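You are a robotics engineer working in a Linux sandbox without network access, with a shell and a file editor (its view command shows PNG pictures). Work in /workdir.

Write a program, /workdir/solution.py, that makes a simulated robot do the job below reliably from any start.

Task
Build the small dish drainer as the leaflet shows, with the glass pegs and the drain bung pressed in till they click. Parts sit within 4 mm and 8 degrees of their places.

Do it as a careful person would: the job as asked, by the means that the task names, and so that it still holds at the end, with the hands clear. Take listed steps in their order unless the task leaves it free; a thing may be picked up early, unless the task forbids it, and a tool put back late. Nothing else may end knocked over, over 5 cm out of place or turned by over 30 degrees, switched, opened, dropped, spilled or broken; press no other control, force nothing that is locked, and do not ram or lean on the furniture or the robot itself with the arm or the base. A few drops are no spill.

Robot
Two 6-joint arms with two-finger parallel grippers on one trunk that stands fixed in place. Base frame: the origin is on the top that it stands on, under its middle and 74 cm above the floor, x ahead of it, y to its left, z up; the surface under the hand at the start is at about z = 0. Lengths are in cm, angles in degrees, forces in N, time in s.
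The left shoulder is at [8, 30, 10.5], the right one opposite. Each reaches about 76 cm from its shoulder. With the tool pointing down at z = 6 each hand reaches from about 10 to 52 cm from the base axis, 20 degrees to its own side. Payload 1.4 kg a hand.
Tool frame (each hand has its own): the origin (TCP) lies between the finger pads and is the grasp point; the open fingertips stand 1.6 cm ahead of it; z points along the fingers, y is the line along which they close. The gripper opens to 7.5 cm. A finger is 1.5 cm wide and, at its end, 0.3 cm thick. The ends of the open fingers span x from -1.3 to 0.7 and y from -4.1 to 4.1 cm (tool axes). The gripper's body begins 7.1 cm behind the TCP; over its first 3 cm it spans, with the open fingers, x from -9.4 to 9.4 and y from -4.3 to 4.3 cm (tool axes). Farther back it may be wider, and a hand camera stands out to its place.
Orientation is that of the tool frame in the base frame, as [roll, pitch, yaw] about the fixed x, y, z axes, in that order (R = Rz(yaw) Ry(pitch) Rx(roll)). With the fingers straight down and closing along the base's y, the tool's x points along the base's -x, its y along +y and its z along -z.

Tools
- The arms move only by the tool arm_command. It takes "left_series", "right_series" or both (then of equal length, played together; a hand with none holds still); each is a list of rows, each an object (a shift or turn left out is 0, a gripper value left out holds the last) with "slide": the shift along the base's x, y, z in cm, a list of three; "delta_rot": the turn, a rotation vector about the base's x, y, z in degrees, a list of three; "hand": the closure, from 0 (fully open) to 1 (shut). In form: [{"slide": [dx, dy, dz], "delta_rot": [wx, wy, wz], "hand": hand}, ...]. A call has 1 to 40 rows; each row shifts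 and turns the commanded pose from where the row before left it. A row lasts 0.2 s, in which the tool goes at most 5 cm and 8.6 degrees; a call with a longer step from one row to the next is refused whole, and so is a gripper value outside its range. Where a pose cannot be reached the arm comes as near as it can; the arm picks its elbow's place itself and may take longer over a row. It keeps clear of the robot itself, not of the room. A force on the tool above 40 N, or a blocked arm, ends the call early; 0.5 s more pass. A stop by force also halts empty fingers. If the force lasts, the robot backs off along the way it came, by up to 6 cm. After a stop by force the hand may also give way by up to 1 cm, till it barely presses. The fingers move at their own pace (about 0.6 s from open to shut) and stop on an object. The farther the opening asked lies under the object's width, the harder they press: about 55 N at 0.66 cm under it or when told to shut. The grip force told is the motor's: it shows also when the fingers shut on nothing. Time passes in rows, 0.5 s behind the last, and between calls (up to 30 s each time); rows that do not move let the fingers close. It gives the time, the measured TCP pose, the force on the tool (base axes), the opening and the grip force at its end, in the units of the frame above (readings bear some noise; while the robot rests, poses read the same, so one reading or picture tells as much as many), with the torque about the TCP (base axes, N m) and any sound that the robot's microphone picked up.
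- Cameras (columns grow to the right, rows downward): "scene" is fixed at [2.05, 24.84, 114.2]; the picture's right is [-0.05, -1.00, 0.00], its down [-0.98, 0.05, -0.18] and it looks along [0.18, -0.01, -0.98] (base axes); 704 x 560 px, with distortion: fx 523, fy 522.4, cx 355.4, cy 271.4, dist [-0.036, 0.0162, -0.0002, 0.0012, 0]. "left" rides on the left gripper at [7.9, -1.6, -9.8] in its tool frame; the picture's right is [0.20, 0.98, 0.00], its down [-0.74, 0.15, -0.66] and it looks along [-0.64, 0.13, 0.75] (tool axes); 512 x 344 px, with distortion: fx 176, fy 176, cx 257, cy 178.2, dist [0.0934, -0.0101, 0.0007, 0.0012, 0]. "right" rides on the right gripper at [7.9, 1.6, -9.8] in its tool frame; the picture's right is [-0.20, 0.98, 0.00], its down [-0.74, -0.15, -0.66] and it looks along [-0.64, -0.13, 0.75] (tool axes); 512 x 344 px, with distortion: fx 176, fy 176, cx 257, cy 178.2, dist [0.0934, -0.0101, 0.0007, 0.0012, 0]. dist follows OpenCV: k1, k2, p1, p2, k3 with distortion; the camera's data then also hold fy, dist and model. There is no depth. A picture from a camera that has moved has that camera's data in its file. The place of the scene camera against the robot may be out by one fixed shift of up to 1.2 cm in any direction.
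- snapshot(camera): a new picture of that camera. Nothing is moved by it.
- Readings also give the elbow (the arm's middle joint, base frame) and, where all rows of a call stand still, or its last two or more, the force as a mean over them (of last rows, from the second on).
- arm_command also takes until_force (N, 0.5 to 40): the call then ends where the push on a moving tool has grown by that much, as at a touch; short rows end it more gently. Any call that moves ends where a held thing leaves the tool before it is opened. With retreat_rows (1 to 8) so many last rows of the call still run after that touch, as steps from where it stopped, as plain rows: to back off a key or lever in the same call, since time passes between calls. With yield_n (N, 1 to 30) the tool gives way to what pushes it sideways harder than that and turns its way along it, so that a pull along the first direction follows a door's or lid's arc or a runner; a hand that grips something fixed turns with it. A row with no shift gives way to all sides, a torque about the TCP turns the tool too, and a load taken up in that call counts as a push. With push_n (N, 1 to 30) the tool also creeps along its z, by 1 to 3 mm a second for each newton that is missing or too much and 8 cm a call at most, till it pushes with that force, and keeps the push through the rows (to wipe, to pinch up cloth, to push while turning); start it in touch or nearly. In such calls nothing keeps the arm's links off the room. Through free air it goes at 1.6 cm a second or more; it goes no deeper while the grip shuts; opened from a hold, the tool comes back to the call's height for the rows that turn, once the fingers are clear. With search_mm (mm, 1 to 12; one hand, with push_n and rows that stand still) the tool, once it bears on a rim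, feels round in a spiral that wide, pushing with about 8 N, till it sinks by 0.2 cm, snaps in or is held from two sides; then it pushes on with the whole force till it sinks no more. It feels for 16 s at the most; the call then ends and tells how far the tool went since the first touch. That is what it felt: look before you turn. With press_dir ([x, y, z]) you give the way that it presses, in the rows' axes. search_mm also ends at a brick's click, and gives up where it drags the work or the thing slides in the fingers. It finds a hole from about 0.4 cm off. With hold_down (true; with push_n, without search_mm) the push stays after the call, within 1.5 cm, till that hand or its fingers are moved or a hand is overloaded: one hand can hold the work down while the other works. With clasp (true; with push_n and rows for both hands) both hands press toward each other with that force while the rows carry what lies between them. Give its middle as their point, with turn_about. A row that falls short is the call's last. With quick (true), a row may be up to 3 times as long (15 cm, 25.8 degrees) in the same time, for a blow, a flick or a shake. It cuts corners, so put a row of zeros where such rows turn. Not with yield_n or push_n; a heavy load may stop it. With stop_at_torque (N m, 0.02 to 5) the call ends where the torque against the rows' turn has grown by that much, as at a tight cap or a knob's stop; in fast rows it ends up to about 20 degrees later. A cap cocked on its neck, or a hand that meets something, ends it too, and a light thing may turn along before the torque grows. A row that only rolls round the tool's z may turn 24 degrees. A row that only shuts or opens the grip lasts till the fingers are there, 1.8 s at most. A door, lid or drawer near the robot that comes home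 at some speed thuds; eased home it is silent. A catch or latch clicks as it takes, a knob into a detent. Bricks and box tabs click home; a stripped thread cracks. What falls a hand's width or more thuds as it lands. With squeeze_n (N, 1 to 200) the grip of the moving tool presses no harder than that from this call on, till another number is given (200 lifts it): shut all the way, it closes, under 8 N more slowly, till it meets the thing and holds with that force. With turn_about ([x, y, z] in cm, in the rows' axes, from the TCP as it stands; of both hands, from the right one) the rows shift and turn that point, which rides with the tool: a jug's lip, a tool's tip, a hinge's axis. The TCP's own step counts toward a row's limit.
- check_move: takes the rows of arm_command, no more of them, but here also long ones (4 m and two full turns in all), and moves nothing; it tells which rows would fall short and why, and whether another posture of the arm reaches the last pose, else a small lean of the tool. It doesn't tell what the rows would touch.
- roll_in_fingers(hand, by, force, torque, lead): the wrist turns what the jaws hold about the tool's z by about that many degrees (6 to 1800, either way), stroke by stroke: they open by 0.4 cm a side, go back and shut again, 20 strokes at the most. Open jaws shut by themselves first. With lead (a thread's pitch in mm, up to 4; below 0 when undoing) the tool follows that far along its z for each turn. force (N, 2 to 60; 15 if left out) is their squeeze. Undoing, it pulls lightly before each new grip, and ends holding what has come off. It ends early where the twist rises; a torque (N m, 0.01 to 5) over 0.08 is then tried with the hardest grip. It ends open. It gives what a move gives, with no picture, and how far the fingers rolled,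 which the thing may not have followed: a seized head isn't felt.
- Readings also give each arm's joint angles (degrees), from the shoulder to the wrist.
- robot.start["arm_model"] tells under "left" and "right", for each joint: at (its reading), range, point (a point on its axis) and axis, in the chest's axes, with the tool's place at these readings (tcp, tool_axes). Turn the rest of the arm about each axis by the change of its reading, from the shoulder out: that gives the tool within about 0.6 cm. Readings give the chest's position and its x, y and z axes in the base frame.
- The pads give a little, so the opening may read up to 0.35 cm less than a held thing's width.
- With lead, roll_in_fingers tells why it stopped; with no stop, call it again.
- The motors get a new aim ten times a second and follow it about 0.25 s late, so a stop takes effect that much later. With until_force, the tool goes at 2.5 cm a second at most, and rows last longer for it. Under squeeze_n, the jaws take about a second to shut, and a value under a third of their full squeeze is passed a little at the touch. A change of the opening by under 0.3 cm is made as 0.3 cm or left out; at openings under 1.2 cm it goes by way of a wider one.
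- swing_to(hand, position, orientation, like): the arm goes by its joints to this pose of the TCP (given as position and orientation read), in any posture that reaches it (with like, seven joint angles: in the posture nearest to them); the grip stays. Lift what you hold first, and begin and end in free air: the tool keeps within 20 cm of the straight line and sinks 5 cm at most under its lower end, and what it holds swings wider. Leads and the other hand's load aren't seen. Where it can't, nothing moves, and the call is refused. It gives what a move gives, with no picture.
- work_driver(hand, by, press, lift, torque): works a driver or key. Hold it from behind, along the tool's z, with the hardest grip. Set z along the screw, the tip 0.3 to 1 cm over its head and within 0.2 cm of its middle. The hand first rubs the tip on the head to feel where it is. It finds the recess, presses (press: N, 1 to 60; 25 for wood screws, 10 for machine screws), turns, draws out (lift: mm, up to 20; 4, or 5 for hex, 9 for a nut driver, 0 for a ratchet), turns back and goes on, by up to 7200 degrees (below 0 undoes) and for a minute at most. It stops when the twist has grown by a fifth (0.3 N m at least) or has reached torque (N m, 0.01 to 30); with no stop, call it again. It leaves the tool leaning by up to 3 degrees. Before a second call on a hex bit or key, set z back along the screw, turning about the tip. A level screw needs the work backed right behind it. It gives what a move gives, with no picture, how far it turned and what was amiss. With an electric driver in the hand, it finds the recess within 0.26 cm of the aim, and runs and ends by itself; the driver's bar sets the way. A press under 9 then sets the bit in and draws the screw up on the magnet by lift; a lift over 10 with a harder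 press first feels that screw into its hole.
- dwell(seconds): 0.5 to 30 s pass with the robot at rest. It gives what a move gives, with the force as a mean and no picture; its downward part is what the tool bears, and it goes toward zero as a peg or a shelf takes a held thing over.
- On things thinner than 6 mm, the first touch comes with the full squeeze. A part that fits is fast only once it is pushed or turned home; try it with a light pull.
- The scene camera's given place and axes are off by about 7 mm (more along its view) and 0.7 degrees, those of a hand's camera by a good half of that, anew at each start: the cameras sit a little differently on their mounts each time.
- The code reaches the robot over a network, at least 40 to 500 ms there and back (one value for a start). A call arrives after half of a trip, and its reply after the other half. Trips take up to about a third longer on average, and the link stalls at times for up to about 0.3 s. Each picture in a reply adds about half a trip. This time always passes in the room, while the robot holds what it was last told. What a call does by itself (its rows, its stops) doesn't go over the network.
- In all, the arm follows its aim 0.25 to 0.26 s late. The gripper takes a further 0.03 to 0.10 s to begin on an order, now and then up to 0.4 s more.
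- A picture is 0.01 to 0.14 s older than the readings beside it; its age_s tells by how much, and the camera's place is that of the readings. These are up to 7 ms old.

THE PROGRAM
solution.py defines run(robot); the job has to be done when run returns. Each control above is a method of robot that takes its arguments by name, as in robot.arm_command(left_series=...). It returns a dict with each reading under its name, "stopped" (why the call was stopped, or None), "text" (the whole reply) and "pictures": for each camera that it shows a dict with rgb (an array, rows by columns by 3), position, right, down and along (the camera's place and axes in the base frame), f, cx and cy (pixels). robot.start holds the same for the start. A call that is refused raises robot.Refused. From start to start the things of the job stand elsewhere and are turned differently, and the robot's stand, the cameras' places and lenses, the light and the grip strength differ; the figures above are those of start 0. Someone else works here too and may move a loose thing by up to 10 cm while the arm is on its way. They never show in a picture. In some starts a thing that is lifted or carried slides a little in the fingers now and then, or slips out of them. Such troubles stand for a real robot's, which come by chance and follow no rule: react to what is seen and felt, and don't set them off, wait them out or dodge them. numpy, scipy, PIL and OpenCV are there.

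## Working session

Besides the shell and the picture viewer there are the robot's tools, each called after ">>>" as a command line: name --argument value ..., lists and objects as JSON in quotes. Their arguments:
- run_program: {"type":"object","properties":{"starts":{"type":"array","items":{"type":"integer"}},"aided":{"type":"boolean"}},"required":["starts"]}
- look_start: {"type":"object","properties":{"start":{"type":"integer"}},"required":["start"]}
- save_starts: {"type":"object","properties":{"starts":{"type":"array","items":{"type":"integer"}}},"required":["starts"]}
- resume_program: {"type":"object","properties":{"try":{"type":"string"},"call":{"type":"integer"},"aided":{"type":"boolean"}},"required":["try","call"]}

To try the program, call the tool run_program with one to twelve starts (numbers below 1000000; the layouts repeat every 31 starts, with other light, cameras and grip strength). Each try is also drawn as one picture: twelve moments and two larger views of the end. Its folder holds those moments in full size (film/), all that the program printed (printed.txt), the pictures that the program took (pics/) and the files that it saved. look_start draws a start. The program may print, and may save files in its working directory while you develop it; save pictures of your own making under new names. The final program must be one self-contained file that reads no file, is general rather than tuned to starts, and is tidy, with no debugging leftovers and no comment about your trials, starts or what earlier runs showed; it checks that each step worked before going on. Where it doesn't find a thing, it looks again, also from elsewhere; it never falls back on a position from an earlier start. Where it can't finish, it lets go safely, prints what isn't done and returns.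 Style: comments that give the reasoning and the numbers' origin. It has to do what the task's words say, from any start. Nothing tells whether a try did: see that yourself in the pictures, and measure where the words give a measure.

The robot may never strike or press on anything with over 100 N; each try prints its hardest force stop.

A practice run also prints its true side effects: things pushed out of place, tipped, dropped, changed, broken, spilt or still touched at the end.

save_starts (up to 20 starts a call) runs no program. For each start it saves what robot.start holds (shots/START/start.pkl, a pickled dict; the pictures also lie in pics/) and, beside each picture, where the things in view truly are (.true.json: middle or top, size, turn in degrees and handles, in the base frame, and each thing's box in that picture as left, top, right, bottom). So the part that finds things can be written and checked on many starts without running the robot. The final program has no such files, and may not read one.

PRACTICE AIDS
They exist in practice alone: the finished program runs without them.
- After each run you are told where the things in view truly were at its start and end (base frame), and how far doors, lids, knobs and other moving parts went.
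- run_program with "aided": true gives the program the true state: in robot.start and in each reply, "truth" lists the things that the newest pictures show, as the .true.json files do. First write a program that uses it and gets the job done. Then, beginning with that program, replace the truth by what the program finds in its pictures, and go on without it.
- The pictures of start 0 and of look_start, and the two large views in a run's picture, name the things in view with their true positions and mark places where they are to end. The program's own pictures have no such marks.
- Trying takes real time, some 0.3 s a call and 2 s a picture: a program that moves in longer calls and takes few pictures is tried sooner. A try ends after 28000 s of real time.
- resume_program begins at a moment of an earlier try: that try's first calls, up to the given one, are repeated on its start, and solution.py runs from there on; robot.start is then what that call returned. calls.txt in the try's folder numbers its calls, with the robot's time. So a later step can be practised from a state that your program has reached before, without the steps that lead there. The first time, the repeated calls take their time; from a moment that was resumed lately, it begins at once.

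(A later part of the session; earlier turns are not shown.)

```bash
cd /workdir; cat src/4_scene.py; cat sub.py; cat sayv.sh; ls runs | tail -30
```

```text
# ---------------------------------------------------------------------------------------------
# The things on the table, and how they are found
# ---------------------------------------------------------------------------------------------

# By how many cm and degrees a calibrated camera still strays: over the tray, and at full reach.
WOBBLE, STRAY = (0.07, 0.2), (0.15, 0.35)

# Shares of an outline that meet edges: true poses reach 0.75 to 1 and false ones stay under 0.5,
# except for long things that are shifted along themselves.
GOOD, SURE = 0.6, 0.88

# Against the green table, which cancels each camera's colour cast: log(red / green),
# log(blue / green), the tolerance of these, and the range of log brightness.
COLOURS = {'table': (0.0, 0.02, 0.05, -1.0, 1.0), 'tray': (0.04, 0.21, 0.05, -1.2, 0.2),
           'rail': (0.34, -0.36, 0.11, -1.5, 2.0), 'wood': (0.26, -0.15, 0.09, -1.5, 2.0),
           'white': (0.1, 0.1, 0.035, -0.8, 2.0), 'teal': (-0.56, 0.05, 0.2, -1.5, 2.0),
           'black': (0.08, 0.12, 0.12, -9.0, -0.75), 'spot': (0.08, 0.14, 0.05, -9.0, -0.75),
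           'wire': (0.1, 0.07, 0.12, -0.6, 9.0)}


def tones(rgb):
    red, green, blue = np.moveaxis(np.log(np.maximum(rgb, 0) + np.float32(3)), -1, 0)
    return np.stack([red - green, blue - green, green], -1)


def table_colour(views):
    """The middle of all mildly green pixels; wood is redder and the teal parts far greener."""
    seen = np.vstack([tones(view.rgb.reshape(-1, 3)[::5]) for view in views])
    red, blue = seen[:, 0], seen[:, 1]
    green = (red > -0.3) & (red < 0.08) & (red + blue < -0.16)
    return np.median(seen[green] if green.sum() > 200 else seen, axis=0)


def colour_map(view, colour):
    """How well each pixel shows this colour, from 0 to 1."""
    tone = tones(view.rgb) - view.arm.table
    red, blue, tolerance, darkest, brightest = COLOURS[colour]
    match = np.clip(2 - norm(tone[..., :2] - (red, blue), axis=-1) / tolerance, 0, 1)
    if colour == 'wire':    # chrome has little colour of its own, but differs from its background
        around = cv2.medianBlur(view.rgb.astype(np.uint8), 17)
        apart = norm(view.rgb - around, axis=-1) / (6 + 0.12 * around.mean(-1))
        match = (0.6 + 0.4 * match) * np.clip(apart - 0.3, 0, 1)
    if colour == 'spot':    # black that is also darker than its background, which may be the tray
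        around = tones(cv2.medianBlur(view.rgb.astype(np.uint8), 61)) - view.arm.table
        match *= np.clip((around - tone)[..., 2] / 0.4, 0, 1)
    return np.float32(match * (tone[..., 2] > darkest) * (tone[..., 2] < brightest))


def batches(array, size=100000):
    """Pieces of about that many numbers, so that work on them needs little memory."""
    return np.array_split(array, 1 + array.size // size)


def likeness(view, points, colour, known=()):
    """How well the picture shows this colour at these world points: 0 to 1, or nan if they are
    unseen or in line with one of the `known` things."""
    match, eye = colour_map(view, colour), inv(view.camera)
    for thing in known:
        local = carry(eye @ thing.pose, thing.kind.grains)
        for at, depth in zip(view.pixels(local), local[:, 2]):
            if depth > 2:
                cv2.circle(match, at.round().astype(int), int(2 + 0.35 * view.lens[0] / depth), np.nan, -1)
    found = []
    for some in batches(points):
        local = carry(eye, some)
        at, seen = view.shows(local)
        # Flat sight lines cross too many other things.
        seen &= view.camera[2, 3] - some[..., 2] > 0.35 * norm(local, axis=-1)
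        found.append(np.where(seen, cv2.remap(match, at.astype(np.float32), None, cv2.INTER_LINEAR), np.nan))
    return np.vstack(found)


def candidates(views, patches, repeat, centre, reach, others=(), berth=0, count=5):
    """Poses on the free table near `centre` at which these colour patches fit best."""
    gap = 0.5
    margin = int(max(norm(points[:, :2], axis=1).max() for points, _, _ in patches) / gap) + 1
    half = int(reach / gap) + margin
    grid = np.stack(np.meshgrid(*(c + gap * np.arange(-half, half + 1) for c in centre[:2]), [0]), -1)[:, :, 0]
    layers = {}
    for points, colour, weight in patches:
        for point in points:
            layers.setdefault((colour, round(point[2], 1)), []).append([*point, weight / len(points)])
    yaws = np.arange(0, repeat, min(10, 120 / margin))
    scores = np.zeros((len(yaws), *grid.shape[:2]), np.float32)
    for (colour, z), points in layers.items():
        points = np.array(points)
        seen = np.array([likeness(view, grid + z * Z, colour) for view in views])
        sights, seen = (~np.isnan(seen)).sum(0), np.nan_to_num(seen)
        # Bare table is often hidden behind things, so one sight of it is enough.
        layer = seen.max(0) if colour == 'table' else seen.sum(0) / np.maximum(sights, 1)
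        layer = np.where(sights > 0, layer, 0.25).astype(np.float32)
        for score, yaw in zip(scores, yaws):
            column, row, _ = (margin + carry(flat(0, 0, yaw), points[:, :3]) / gap).round().astype(int).T
            kernel = np.zeros((2 * margin + 1,) * 2, np.float32)
            np.add.at(kernel, (row, column), points[:, 3])
            score += cv2.filter2D(layer, -1, kernel)
    free = abs(grid - centre)[..., :2].max(-1) <= reach
    for other in others:
        free &= distance(other, grid) > berth
    best = free * scores.max(0) / sum(max(weight, 0) for _, _, weight in patches)
    for _ in range(count):
        row, column = np.unravel_index(best.argmax(), best.shape)
        if best[row, column] < 0.35:
            return
        yield flat(*grid[row, column, :2], yaws[scores[:, row, column].argmax()])
        best[norm(grid - grid[row, column], axis=-1) < 2 + 0.15 * margin * gap] = 0


def turns(degrees):
    return Rotation.from_rotvec(degrees.reshape(-1, 3), degrees=True).as_matrix().reshape(*degrees.shape, 3)


class Cloud:
    """The space round `centre` in 4 mm cells: how well all views give each cell a part's colour.
    The part lies where it fills such cells and leaves those round it empty."""
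    GAP = 0.4

    def __init__(self, views, kind, centre, reach, others):
        self.kind, self.random = kind, np.random.default_rng(0)
        self.size = (np.array([2 * reach, 2 * reach, TALLEST + 1]) / self.GAP).astype(int)
        self.corner = np.r_[centre[:2] - reach, -1.5 * self.GAP]
        cells = np.indices(self.size).transpose(1, 2, 3, 0).reshape(-1, self.size[2], 3)
        self.grid = self.corner + self.GAP * (cells + 0.5)
        alike = [other for other in others if PAINT.get(other.kind) == PAINT[kind]]
        seen = np.array([likeness(view, self.grid, PAINT[kind], alike) for view in views])
        filled = np.nansum(seen, axis=0) / ((~np.isnan(seen)).sum(0) + 1.5)
        for other in others:
            near = norm((self.grid[:, 0] - other.pose[:3, 3])[:, :2], axis=1) < norm(other.kind.feet[0]) + 1
            filled[near] *= distance(other, self.grid[near] + 0.2 * Z) > 0
        filled[:, 0] = -1
        self.filled = filled.reshape(self.size)
        around = self.random.uniform(kind.feet[0] - 1.3, kind.feet[-1] + 2 * kind.middle + 1.3, (9000, 3))
        away = distance(Thing(kind, None, np.eye(4)), around)
        inside = self.random.permutation(np.resize(kind.grains, (max(50, len(kind.grains)), 3)))
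        self.points = np.vstack([inside[:50], around[(away > 0.7) & (away < 1.3)][:50]]) - kind.middle

    def score(self, R, t):
        scores, points = [], np.c_[self.points, np.ones(100)].T.astype(np.float32)
        for some in batches(np.concatenate([R, (t - self.corner)[..., None]], -1) / self.GAP, 20000):
            index = np.clip((np.float32(some) @ points).astype(np.int32), 0, self.size[:, None] - 1)
            found = self.filled[tuple(np.moveaxis(index, -2, 0))]
            scores.append(found[..., :50].mean(-1) - 0.8 * np.maximum(found[..., 50:], 0).mean(-1))
        return np.concatenate(scores)

    def best(self, R, t, count):
        """The best poses that differ from each other."""
        scores, kept = self.score(R, t), []
        order = np.argsort(-scores)[:5000]
        while len(order) and len(kept) < count:
            kept.append(order[0])
            order = order[norm(t[order] - t[order[0]], axis=1)
                          + 2 * norm(R[order, :, 2] - R[order[0], :, 2], axis=1) > 2]
        return R[kept], t[kept]

    def postures(self, count=6, starts=60000):
        """Random starts near the quarter turns are improved step by step."""
        random, kind = self.random, self.kind
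        R = (turns(random.normal(0, (10, 10, 0), (starts, 3))) @ turns(random.uniform(0, 360, (starts, 1)) * Z)
             @ turns(90 * np.array([0 * X, X, X, Y, 2 * X])[random.integers(0, 5, starts)]))
        odds = np.maximum(self.filled.ravel(), 0.01).astype(float) ** 4
        t = (self.grid.reshape(-1, 3)[random.choice(len(odds), starts, p=odds / odds.sum())]
             - (R @ self.points[random.integers(0, 50, starts), :, None])[..., 0])
        R, t = self.best(R, t, 200)
        levers = np.sqrt((self.points ** 2).mean(0).sum() - (self.points ** 2).mean(0))
        for step in np.geomspace(0.7, 0.12, 14):
            shifts, swings = random.normal(0, step, (2, len(t), 80, 3)) * np.linspace(0, 1, 80)[:, None]
            R, t = R[:, None] @ turns(swings / levers / RAD), t[:, None] + shifts
            pick = np.arange(len(t)), self.score(R, t).argmax(1)
            R, t = R[pick], t[pick]
        return [pose(shift, turn_of(turn)) @ pose(-kind.middle) for turn, shift in zip(*self.best(R, t, count))]


def agreement(fits):
    """The share of edges met over several views. A few can match by chance, so ten that missed
    are counted in."""
    return sum(fit.share * fit.count for fit in fits) / (10 + sum(fit.count for fit in fits))


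class Thing:
    """A part or a stand. It rests on the table (no parent), in another thing, or in a hand."""

    def __init__(self, kind, parent=None, local=None):
        self.kind, self.parent, self.local = kind, parent, local
        self.missing, self.fallen = local is None, False
        self.refuted = []       # poses at which the fingers did not find it

    @property
    def pose(self):
        return self.local if self.parent is None else self.parent.pose @ self.local

    @property
    def root(self):
        return self.parent.root if isinstance(self.parent, Thing) else self

    def within(self, other):
        return self is other or isinstance(self.parent, Thing) and self.parent.within(other)


class Scene:
    GROUND = np.mgrid[-20:80, -80:100, 0:1][..., 0].transpose(1, 2, 0)     # a point per cm

    def __init__(self):
        self.things, self.bare = [], np.zeros(self.GROUND.shape[:2], bool)

    def add(self, *details):
        self.things.append(Thing(*details))
        return self.things[-1]

    def placed(self):
        return [thing for thing in self.things if thing.root.local is not None]

    def cells(self, points):
        cells = np.clip((points - self.GROUND[0, 0])[:, :2].round(), 0, np.subtract(self.bare.shape, 1))
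        return tuple(cells.astype(int).T)

    def note_table(self, view):
        self.bare |= likeness(view, self.GROUND, 'table') > 0.5

    def strange_ground(self):
        """Cells on or beside which something unknown may stand: no bare table was seen there."""
        for thing in self.placed():     # what a known thing covers stays known once it is taken
            if not thing.fallen:
                self.bare |= distance(thing, self.GROUND + 0.5 * Z) < 2
        strange = cv2.morphologyEx(np.uint8(~self.bare), cv2.MORPH_OPEN, np.ones((3, 3)))
        return cv2.dilate(strange, np.ones((3, 3)))

    def outline(self, view, thing, members=None):
        """The edges of a thing and of what it holds, in its own frame, less those behind others."""
        eye, known, rows = view.camera[:3, 3], [(other, other.pose) for other in self.placed()], []
        for member, T in known:
            if member in members if members else member.within(thing):
                edges = member.kind.outline.rows
                if member.fallen and member.kind in SOLIDS:
                    edges = SOLIDS[member.kind].outline(carry(inv(T), eye))
                points = carry(T, edges[:, POINT])
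                clear = np.ones(len(points), bool)
                for other, U in known:
                    if other is not member and not other.missing:
                        start = carry(inv(U), eye)
                        ray = carry(inv(U), points) - start + 1e-9
                        for middle, half in other.kind.boxes:
                            sides = np.array([(middle + s * (half + 0.1) - start) / ray for s in (-1, 1)])
                            enters, leaves = sides.min(0).max(1), sides.max(0).min(1)
                            clear &= (enters > leaves) | (enters > 0.985) | (leaves < 0)
                rows.append(carry_rows(inv(thing.pose) @ T, edges[clear]))
        return np.vstack(rows)

    def fit(self, view, thing, shift, turn, members=None):
        """Fit a thing that stands level, within about `shift` and `turn` of its known pose."""
        guess = inv(view.camera) @ thing.pose
        own = spread((shift, shift, 0.01), (0.01, 0.01, turn * (thing.kind.repeat > 1) + 0.01))
        doubt = own + spread(*STRAY, inv(guess))
        fit = Fit(view, self.outline(view, thing, members), guess, doubt)
        x, y, _, _, _, yaw = own @ inv(doubt) @ fit.step
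        fit.level, fit.seen = thing.pose @ flat(x, y, yaw), view.camera @ fit.pose
        return fit

    def slid(self, view, rail, fit):
        """Whether a rail has been moved along itself by some holes, which shows only at its ends.
        If so, that is its pose from now on."""
        before, rivals = rail.local, []
        for x in HOLES[HOLES != 0]:
            rail.local = fit.level @ flat(x, 0)
            rivals.append(self.fit(view, rail, 0.15, 0.5))
        best = max(rivals, key=lambda rival: rival.share * (rival.count > 0.7 * fit.count))
        moved = best.share > max(fit.share + 0.02, SURE) and best.count > 0.7 * fit.count
        rail.local = best.level if moved else before
        return moved

    def confirm(self, views, thing, shift, turn):
        """Refine a loose thing's pose in the nearest views; the share of its edges that they show."""
        near = sorted(views, key=lambda view: -view.trace(
            thing.kind.outline.rows, inv(view.camera) @ thing.pose)[2].sum()
            / norm(view.camera[:3, 3] - thing.pose[:3, 3]))[:3]
        thing.local = max((self.fit(view, thing, shift, turn) for view in near),
                          key=lambda fit: fit.count * (fit.share - 0.5)).level
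        return agreement([self.fit(view, thing, 0.2, 1) for view in near])

    def pin(self, views, thing, own):
        """The same for a thing that may lie any way up. Its covariance `own` shrinks view by view,
        as in a Kalman filter."""
        for _ in range(2):
            fits = []
            for view in views:
                guess = inv(view.camera) @ thing.pose
                doubt = own + spread(*STRAY, inv(guess))
                fits.append(Fit(view, self.outline(view, thing), guess, doubt))
                if fits[-1].share > 0.4:
                    gain = own @ inv(doubt)
                    thing.local = thing.local @ pose(*(gain @ fits[-1].step).reshape(2, 3))
                    own = own - gain @ (doubt - inv(inv(doubt) + fits[-1].weight)) @ gain.T
        return fits

    def drop(self, part, most=3):
        """How far a part would sink before it rests on something; -1 if it reaches into it."""
        falls = np.arange(-1, most, 0.1)
        points = carry(part.pose, part.kind.grains) - falls[:, None, None] * Z
        room = np.min([points[..., 2]] + [distance(other, points) for other in self.placed()
                                          if other is not part], axis=0).min(1)
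        free = room > 0.2
        rests = falls[:-1][free[:-1] & ~free[1:]]
        return rests[abs(rests).argmin()] if len(rests) else most if free.all() else -1

    def trace(self, views, part, centre, hunches):
        """Where a fallen part may lie near `centre`: merits, shares of edges met, and poses, the
        best first. The `hunches` are tried along with what its colour suggests."""
        kind, about, found = part.kind, pose(part.kind.middle), []
        part.parent, part.fallen = None, True
        strange = self.strange_ground()     # the leaflet's pictures can pass for parts

        def leading(count):
            return sorted(found, key=lambda entry: -entry[0])[:count]

        def consider(T, trusted=False):
            part.local = squared(kind, T)
            if kind in SOLIDS and not trusted and -1 < (sink := self.drop(part)) < 1.5:
                part.local = shifted(part.local, -sink * Z)
            fits = self.pin(views, part, spread(0.3, 15 if kind is bung_kind else 4, about))
            # Seen edge-on, a hoop looks like any straight line.
            open_ = [kind is not hoop_kind or min(1, 3 * abs(unit(fit.pose[:3, 3]) @ fit.pose[:3, 1]))
                     for fit in fits]
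            merit = np.dot(open_, [fit.count * (fit.share - 0.45) for fit in fits])
            doubt = 0 if trusted else 0.1 + np.clip(abs(self.drop(part)) - 0.6, 0, 2) / 4
            astray = strange[self.cells(carry(part.pose, kind.grains))].mean()
            # The cup and the bung are easily seen the wrong way up, which a miss also speaks for.
            belief = 0.9 ** sum(norm(carry(old - part.pose, kind.middle)) < 2.5
                                and (kind not in (cup_kind, bung_kind) or old[:3, 2] @ part.pose[:3, 2] > 0)
                                for old in part.refuted)
            found.append((merit * (1 - doubt) * (1 - 0.9 * astray) * belief ** 3, belief * agreement(fits),
                          squared(kind, part.local)))

        others = [other for other in self.placed() if other is not part and not other.missing]
        for reach in (9, 25):
            cloud = Cloud(views, kind, centre, reach, others)
            cloud.filled[strange[self.cells(cloud.grid[:, 0])].reshape(cloud.size[:2]) > 0, 1:] *= 0.5
            for T in cloud.postures():
                consider(T)
        for _, _, T in leading(2) * (kind in SOLIDS):
            for flip in SOLIDS[kind].flips:
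                consider(T @ about @ pose(turn=flip) @ inv(about))
        for _, _, T in leading(6):
            consider(T)
        for T in hunches:
            consider(T, trusted=True)
        return leading(20)

    def find(self, views, thing, centre, reach, least=GOOD):
        """Search for a loose thing by colour, and accept the place where its edges agree best."""
        before, found = thing.local, None
        others = [other for other in self.placed() if other.root is not thing and other.parent is None]
        patches = list(thing.kind.patches)
        for part in self.things:
            if part.parent is thing and thing.kind is not tray_kind:
                patches += [(carry(part.local, points), *rest) for points, *rest in part.kind.patches]
        berth = min(thing.kind.boxes[0][1][:2]) - 0.5
        for thing.local in candidates(views, patches, thing.kind.repeat, centre, reach, others, berth):
            if thing.kind is tray_kind and abs(yaw_of(inv(before) @ thing.local)) > 90:
                thing.local = thing.local @ flat(0, 0, 180)
            share = self.confirm(views, thing, 0.5, 4)
            if share > least:
                least, found = share, thing.local
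            if share > SURE:
                break
        thing.local = before if found is None else found
        thing.missing &= found is None
        return found is not None


def squared(kind, T):
    """The same pose, told so that a rail's z points upward and a round part's y is level."""
    if kind is rail_kind and T[2, 2] < 0:
        return T @ pose(kind.top * Z, 180 * X)
    return T @ flat(0, 0, np.arctan2(T[2, 1], T[2, 0]) / RAD) if kind.repeat == 1 else T


def distance(thing, points):
    """From world points to a thing's bulk."""
    local = carry(inv(thing.pose), points)
    return np.min([norm(np.maximum(abs(local - middle) - half, 0), axis=-1)
                   for middle, half in thing.kind.boxes], axis=0)
def sub(f,a,b,n=1):
    import glob
    f=glob.glob(f'/workdir/src/{f}_*.py')[0] if isinstance(f,int) else f
    s=open(f).read(); assert a in s,(f,a); assert n==0 or s.count(a)==n,(f,a,s.count(a)); open(f,'w').write(s.replace(a,b))
def between(f,a,b,new):
    import glob
    f=glob.glob(f'/workdir/src/{f}_*.py')[0] if isinstance(f,int) else f
    s=open(f).read(); i=s.index(a); j=s.index(b,i+1) if b else len(s); open(f,'w').write(s[:i]+new+s[j:])
#!/bin/bash
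# compact view of a run's say.txt
sed 's/\[ */[/g; s/ *\]/]/g; s/  */ /g; s/\([[ -]\)0\./\1./g; s/-\.\([] ]\)/0\1/g; s/; the commanded pose now lies.*//' /workdir/runs/$1/say.txt
026_start112
026_start116
026_start117
026_start118
026_start97
026_start98
027_start124
027_start125
027_start132
027_start136
027_start140
027_start144
027_start146
027_start150
027_start151
027_start152
027_start153
027_start154
028_start160
028_start161
028_start162
028_start163
028_start164
028_start165
028_start166
028_start167
028_start168
028_start169
028_start170
028_start171
```

```bash
cd /workdir; ./sayv.sh 028_start166 | grep -v '^ >' | cut -c1-260 | grep -E '^==|TROUBLE|DROP|DRAG|LIES|HOME|plan|cal ' | head -70
```

```text
cal left [.98 .98 .98 .99 .91 1. .98 .96 .98 .92 .98] [-.85 .16 -.88 1.13 -1.84 -1.81] [. . -.42 -.03 -.52 1.4 -.59 -.47]
== rail 0 22
== rail 0 50
== hoop 0 78
== hoop 0 105
== hoop 0 131
 DROP hoop 2 [29.5 44.19 2.9] c146
TROUBLE the hoop was dropped
== hoop 1 150
 LIES [29.39 46.13 6.19] [.03 .42 .91] sink -1.00
 plan 4.4 left grip 3.9 axis [.31 -.04 -.95] to [29.82 44.07 .8] [. . 1.] [.27 .41 -.87]
== hoop 2 204
== cup 0 206
TROUBLE the cup did not go into its seat from this grip
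== cup 1 511
 LIES [21.47 5.11 4.45] [-.01 .01 1.] sink -.20
TROUBLE the cup did not go into its seat from this grip
== cup 2 841
 LIES [21.47 5.03 4.45] [-.01 .01 1.] sink -.20
TROUBLE the cup did not go into its seat from this grip
== cup 3 1172
 LIES [21.31 5.09 4.46] [-.01 .01 1.] sink -.20
TROUBLE the cup did not go into its seat from this grip
== cup 4 1506
 LIES [21.21 5.17 4.46] [-.01 .02 1.] sink -.20
TROUBLE the cup did not go into its seat from this grip
== cup 5 1832
 LIES [21.07 5.11 4.45] [-.01 .02 1.] sink -.20
TROUBLE the cup did not go into its seat from this grip
== cup 6 2157
 LIES [21.09 5.04 4.44] [-.01 .02 1.] sink -.20
TROUBLE the cup did not go into its seat from this grip
== cup 7 2487
 LIES [21.09 5.13 4.46] [-.01 .01 1.] sink -.20
TROUBLE the cup did not go into its seat from this grip
== cup 8 2813
 LIES [21.02 5.12 4.44] [-.01 .02 1.] sink -.20
TROUBLE the cup did not go into its seat from this grip
== cup 9 3140
 LIES [21.02 5.12 4.44] [-.01 .01 1.] sink -.20
TROUBLE the cup did not go into its seat from this grip
== peg 0 3465
TROUBLE the base is not at its place
== peg 1 3481
TROUBLE the base is not at its place
== peg 2 3510
TROUBLE the base is not at its place
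== peg 3 3537
TROUBLE the base is not at its place
== peg 4 3564
TROUBLE the base is not at its place
== peg 5 3591
TROUBLE the base is not at its place
== peg 6 3622
TROUBLE the base is not at its place
== peg 7 3649
TROUBLE the base is not at its place
== peg 8 3676
TROUBLE the base is not at its place
== peg 9 3703
TROUBLE the base is not at its place
== peg 0 3736
 DROP peg 1 [35.25 14.78 14.41] c3776
TROUBLE the peg was dropped
== peg 1 3780
 LIES [23.04 18.77 2.4] [-.52 .84 -.16] sink -.00
 plan 4.0 left grip 1.3 axis [. 0 -1.] to [2. 70.3 .78] [0 -1. .] [0 -.16 -.99]
== peg 2 3846
 LIES [2.11 65.54 .82] [.02 -1. .] sink -.70
 plan 1.5 left grip 1.4 axis [-.01 .56 -.83] to [15.74 49.77 .8] [. . 1.] [.83 -.06 -.56]
```

```bash
cd /workdir; for s in 168 169; do echo "#### $s"; ./sayv.sh 028_start$s | cut -c1-200 | grep -E '^==|TROUBLE|DROP|DRAG|LIES|HOME| plan|SET' | tail -62; done; ls runs/028_start168
```

```text
#### 168
== cup 0 712
== divider 0 738
 DROP divider 0 [28.57 -7.59 4.98] c752
TROUBLE the divider was dropped
== divider 1 756
 LIES [29.81 -15.77 2.48] [.01 -1. -.02] sink .10
 plan 14.9 right grip 1.5 axis [0 . -1.] to [37.23 -5.53 2.59] [.01 -1. -.02] [0 . -1.]
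 plan 11.4 right grip 1.5 axis [0 . -1.] to [37.23 -5.53 2.59] [.01 -1. -.02] [0 . -1.]
 DRAG [7.48 5. .] [38.06 -7.8 3.] [-2.8 -2.9 .2]
TROUBLE the divider was wedged, and had to be dragged clear
== divider 2 852
 LIES [28.81 -15.64 1.98] [.02 1. .01] sink .10
 plan 29.8 right grip 2.8 axis [.29 -.5 -.82] to [19.87 -19.13 1.92] [.02 1. .01] [.29 -.5 -.82]
 DRAG [-8.83 1.76 .] [22.08 -13.03 1.72] [2.9 -1.4 3.9]
TROUBLE the divider was wedged, and had to be dragged clear
== divider 3 937
 LIES [29.14 -15.85 .48] [-.05 -1. .01] sink -.20
 plan 24.6 right grip 2.7 axis [.29 -.5 -.82] to [20.59 -8.85 .44] [-.05 -1. .01] [.29 -.5 -.82]
 DRAG [-8.83 1.76 .] [20.36 -12.39 3.27] [.3 -1.2 2.]
TROUBLE the divider was wedged, and had to be dragged clear
== divider 4 979
 LIES [29.16 -15.85 .42] [-.05 -1. .02] sink -.30
TROUBLE neither arm can take the divider as it lies
== peg 0 1008
== peg 0 1038
== bung 0 1064
TROUBLE the bung is not at its place
== bung 1 1070
TROUBLE the fingers met something on their way down
== bung 2 1085
 DROP bung 1 [18.03 -2.8 15.47] c1100
TROUBLE the bung was dropped
== bung 3 1104
 LIES [17.95 -14.37 1.16] [-.09 .86 -.5] sink -.30
 plan 5.6 left grip 2.0 axis [.07 -.64 -.77] to [12.05 -7.55 .75] [.76 .44 .48] [.28 .16 -.95]
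TROUBLE the bung was not between the fingers, which shut to 2.62 cm
== bung 4 1144
 LIES [17.8 -14.49 1.15] [.09 .87 -.49] sink -.30
 plan 4.0 left grip 1.2 axis [-.03 -.31 -.95] to [15.09 2. .75] [-.87 . .48] [-.65 0 -.76]
TROUBLE the bung was not between the fingers, which shut to .0 cm
== bung 5 1170
 LIES [18.28 -14.65 1.19] [-.01 .86 -.51] sink -.30
 plan 5.1 left grip 1.0 axis [. -.64 -.77] to [12.05 -7.55 .75] [.76 .44 .48] [.29 .17 -.94]
 SET [-.01 .19 -.05 .25 .22 -.36] [. 1.6 1.7]
== bung 6 1206
 LIES [12.92 -7.32 1.28] [.78 .4 .48] sink -.30
 plan 3.7 left grip .0 axis [. 0 -1.] to [14.57 2. .39] [-.45 . .89] [-.57 . -.82]
 SET [.13 .17 -.02 -.68 -.17 -.58] [1.8 -1.6 1.5]
== bung 7 1242
 LIES [15.44 2.1 1.28] [-.02 -.01 1.] sink -.20
== divider 0 1284
 plan 29.7 right grip 2.0 axis [-.01 .56 -.83] to [6.75 4. .2] [1. 0 .] [-.57 . -.82]
 plan 27.7 right grip 2.0 axis [-.01 .56 -.83] to [6.75 4. .2] [1. 0 .] [-.57 . -.82]
TROUBLE the divider was not between the fingers, which shut to .0 cm
== divider 1 1298
 LIES [29.35 -15.92 .43] [.04 -1. .01] sink -.30
 plan 12.0 right grip 2.0 axis [-.06 .56 -.83] to [6.75 4. .2] [1. 0 .] [-.57 0 -.82]
TROUBLE the divider was not between the fingers, which shut to .0 cm
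== divider 2 1324
 LIES [29.36 -15.91 .44] [.04 -1. .01] sink -.30
 plan 11.4 right grip 2.3 axis [-.06 .64 -.77] to [30.66 16.43 1.2] [. . 1.] [.76 .01 -.65]
== divider 3 1366
#### 169
 LIES [2.1 58.12 4.42] [. 0 1.] sink -.30
== divider 0 581
 DROP divider 1 [25.68 -2.55 14.19] c596
TROUBLE the divider was dropped
== divider 1 600
 LIES [9.96 -4.38 .29] [-.49 -.87 -.01] sink -.20
 plan 9.0 left grip 1.3 axis [-.01 .01 -1.] to [13.55 55.38 .2] [-.87 .5 .] [-.01 . -1.]
 SET [-.32 -.12 . .22 .86 -.17] [.8 .3 4.8]
== divider 2 650
 LIES [9.21 58.29 .28] [-.87 .49 0] sink -.30
 plan 12.0 left grip 2.0 axis [.47 -.3 -.83] to [32.3 17.03 1.2] [. . 1.] [.83 .05 -.56]
== divider 3 690
== peg 0 692
== peg 0 721
 DROP peg 1 [38.16 13.52 17.74] c737
TROUBLE the peg was dropped
== peg 1 741
 LIES [26.47 -.28 .79] [-.98 .19 -.01] sink -1.00
 plan 4.5 left grip 1.8 axis [.3 -.06 -.95] to [2. 70.3 .78] [0 -1. .] [0 .3 -.95]
 SET [.07 -.04 -.01 -.1 -.16 .2] [.8 -.6 3.6]
== peg 2 798
 LIES [2.3 65.13 .86] [0 -1. -.01] sink -.50
 plan 1.7 left grip 1.7 axis [. .56 -.83] to [19.11 39.23 .8] [. . 1.] [-.05 .83 -.55]
== peg 3 912
TROUBLE the peg was not between the fingers, which shut to .0 cm
== peg 4 925
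 LIES [15.5 45.25 1.73] [-.11 .99 -.01] sink -1.00
 plan 10.6 left grip 2.0 axis [.06 -.56 -.83] to [12.3 70. .78] [-1. . .] [.55 . -.84]
TROUBLE the peg slipped out of the fingers
== peg 5 956
 LIES [15.34 45.88 1.83] [-.13 .99 -.01] sink -1.00
 plan 9.3 left grip 1.7 axis [.07 -.55 -.83] to [13.59 55.35 .78] [-.87 .5 .] [.48 -.28 -.83]
TROUBLE the peg was not between the fingers, which shut to .0 cm
== peg 6 982
 LIES [14.75 45.77 1.73] [-.11 .99 0] sink -1.00
 plan 8.1 left grip 2.3 axis [.06 -.56 -.83] to [13.59 55.35 .78] [-.87 .5 .] [.48 -.28 -.83]
TROUBLE the peg slipped out of the fingers
== peg 7 1014
 LIES [17.23 45.06 3.61] [-.95 .3 .04] sink 1.00
 plan 2.2 left grip .7 axis [.53 -.17 -.83] to [19.11 39.26 .8] [. . 1.] [-.05 .81 -.59]
TROUBLE the base is not at its place
== peg 8 1048
TROUBLE the base was not found
 SET [-.06 .2 -.25 -.22 -.79 -.29] [-2.2 2.1 2.1]
== peg 0 1083
TROUBLE the base was not found
== bung 0 1112
TROUBLE the base was not found
== hoop 0 1141
TROUBLE the base was not found
== hoop 0 1170
TROUBLE the base was not found
== hoop 0 1199
TROUBLE the base was not found
== hoop 0 1228
TROUBLE the base was not found
== peg 0 1257
TROUBLE the base was not found
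== peg 0 1286
TROUBLE the base was not found
== bung 0 1315
TROUBLE the base was not found
calls.txt
film
film.png
log.pkl
pics
printed.txt
say.txt
solution.py
```

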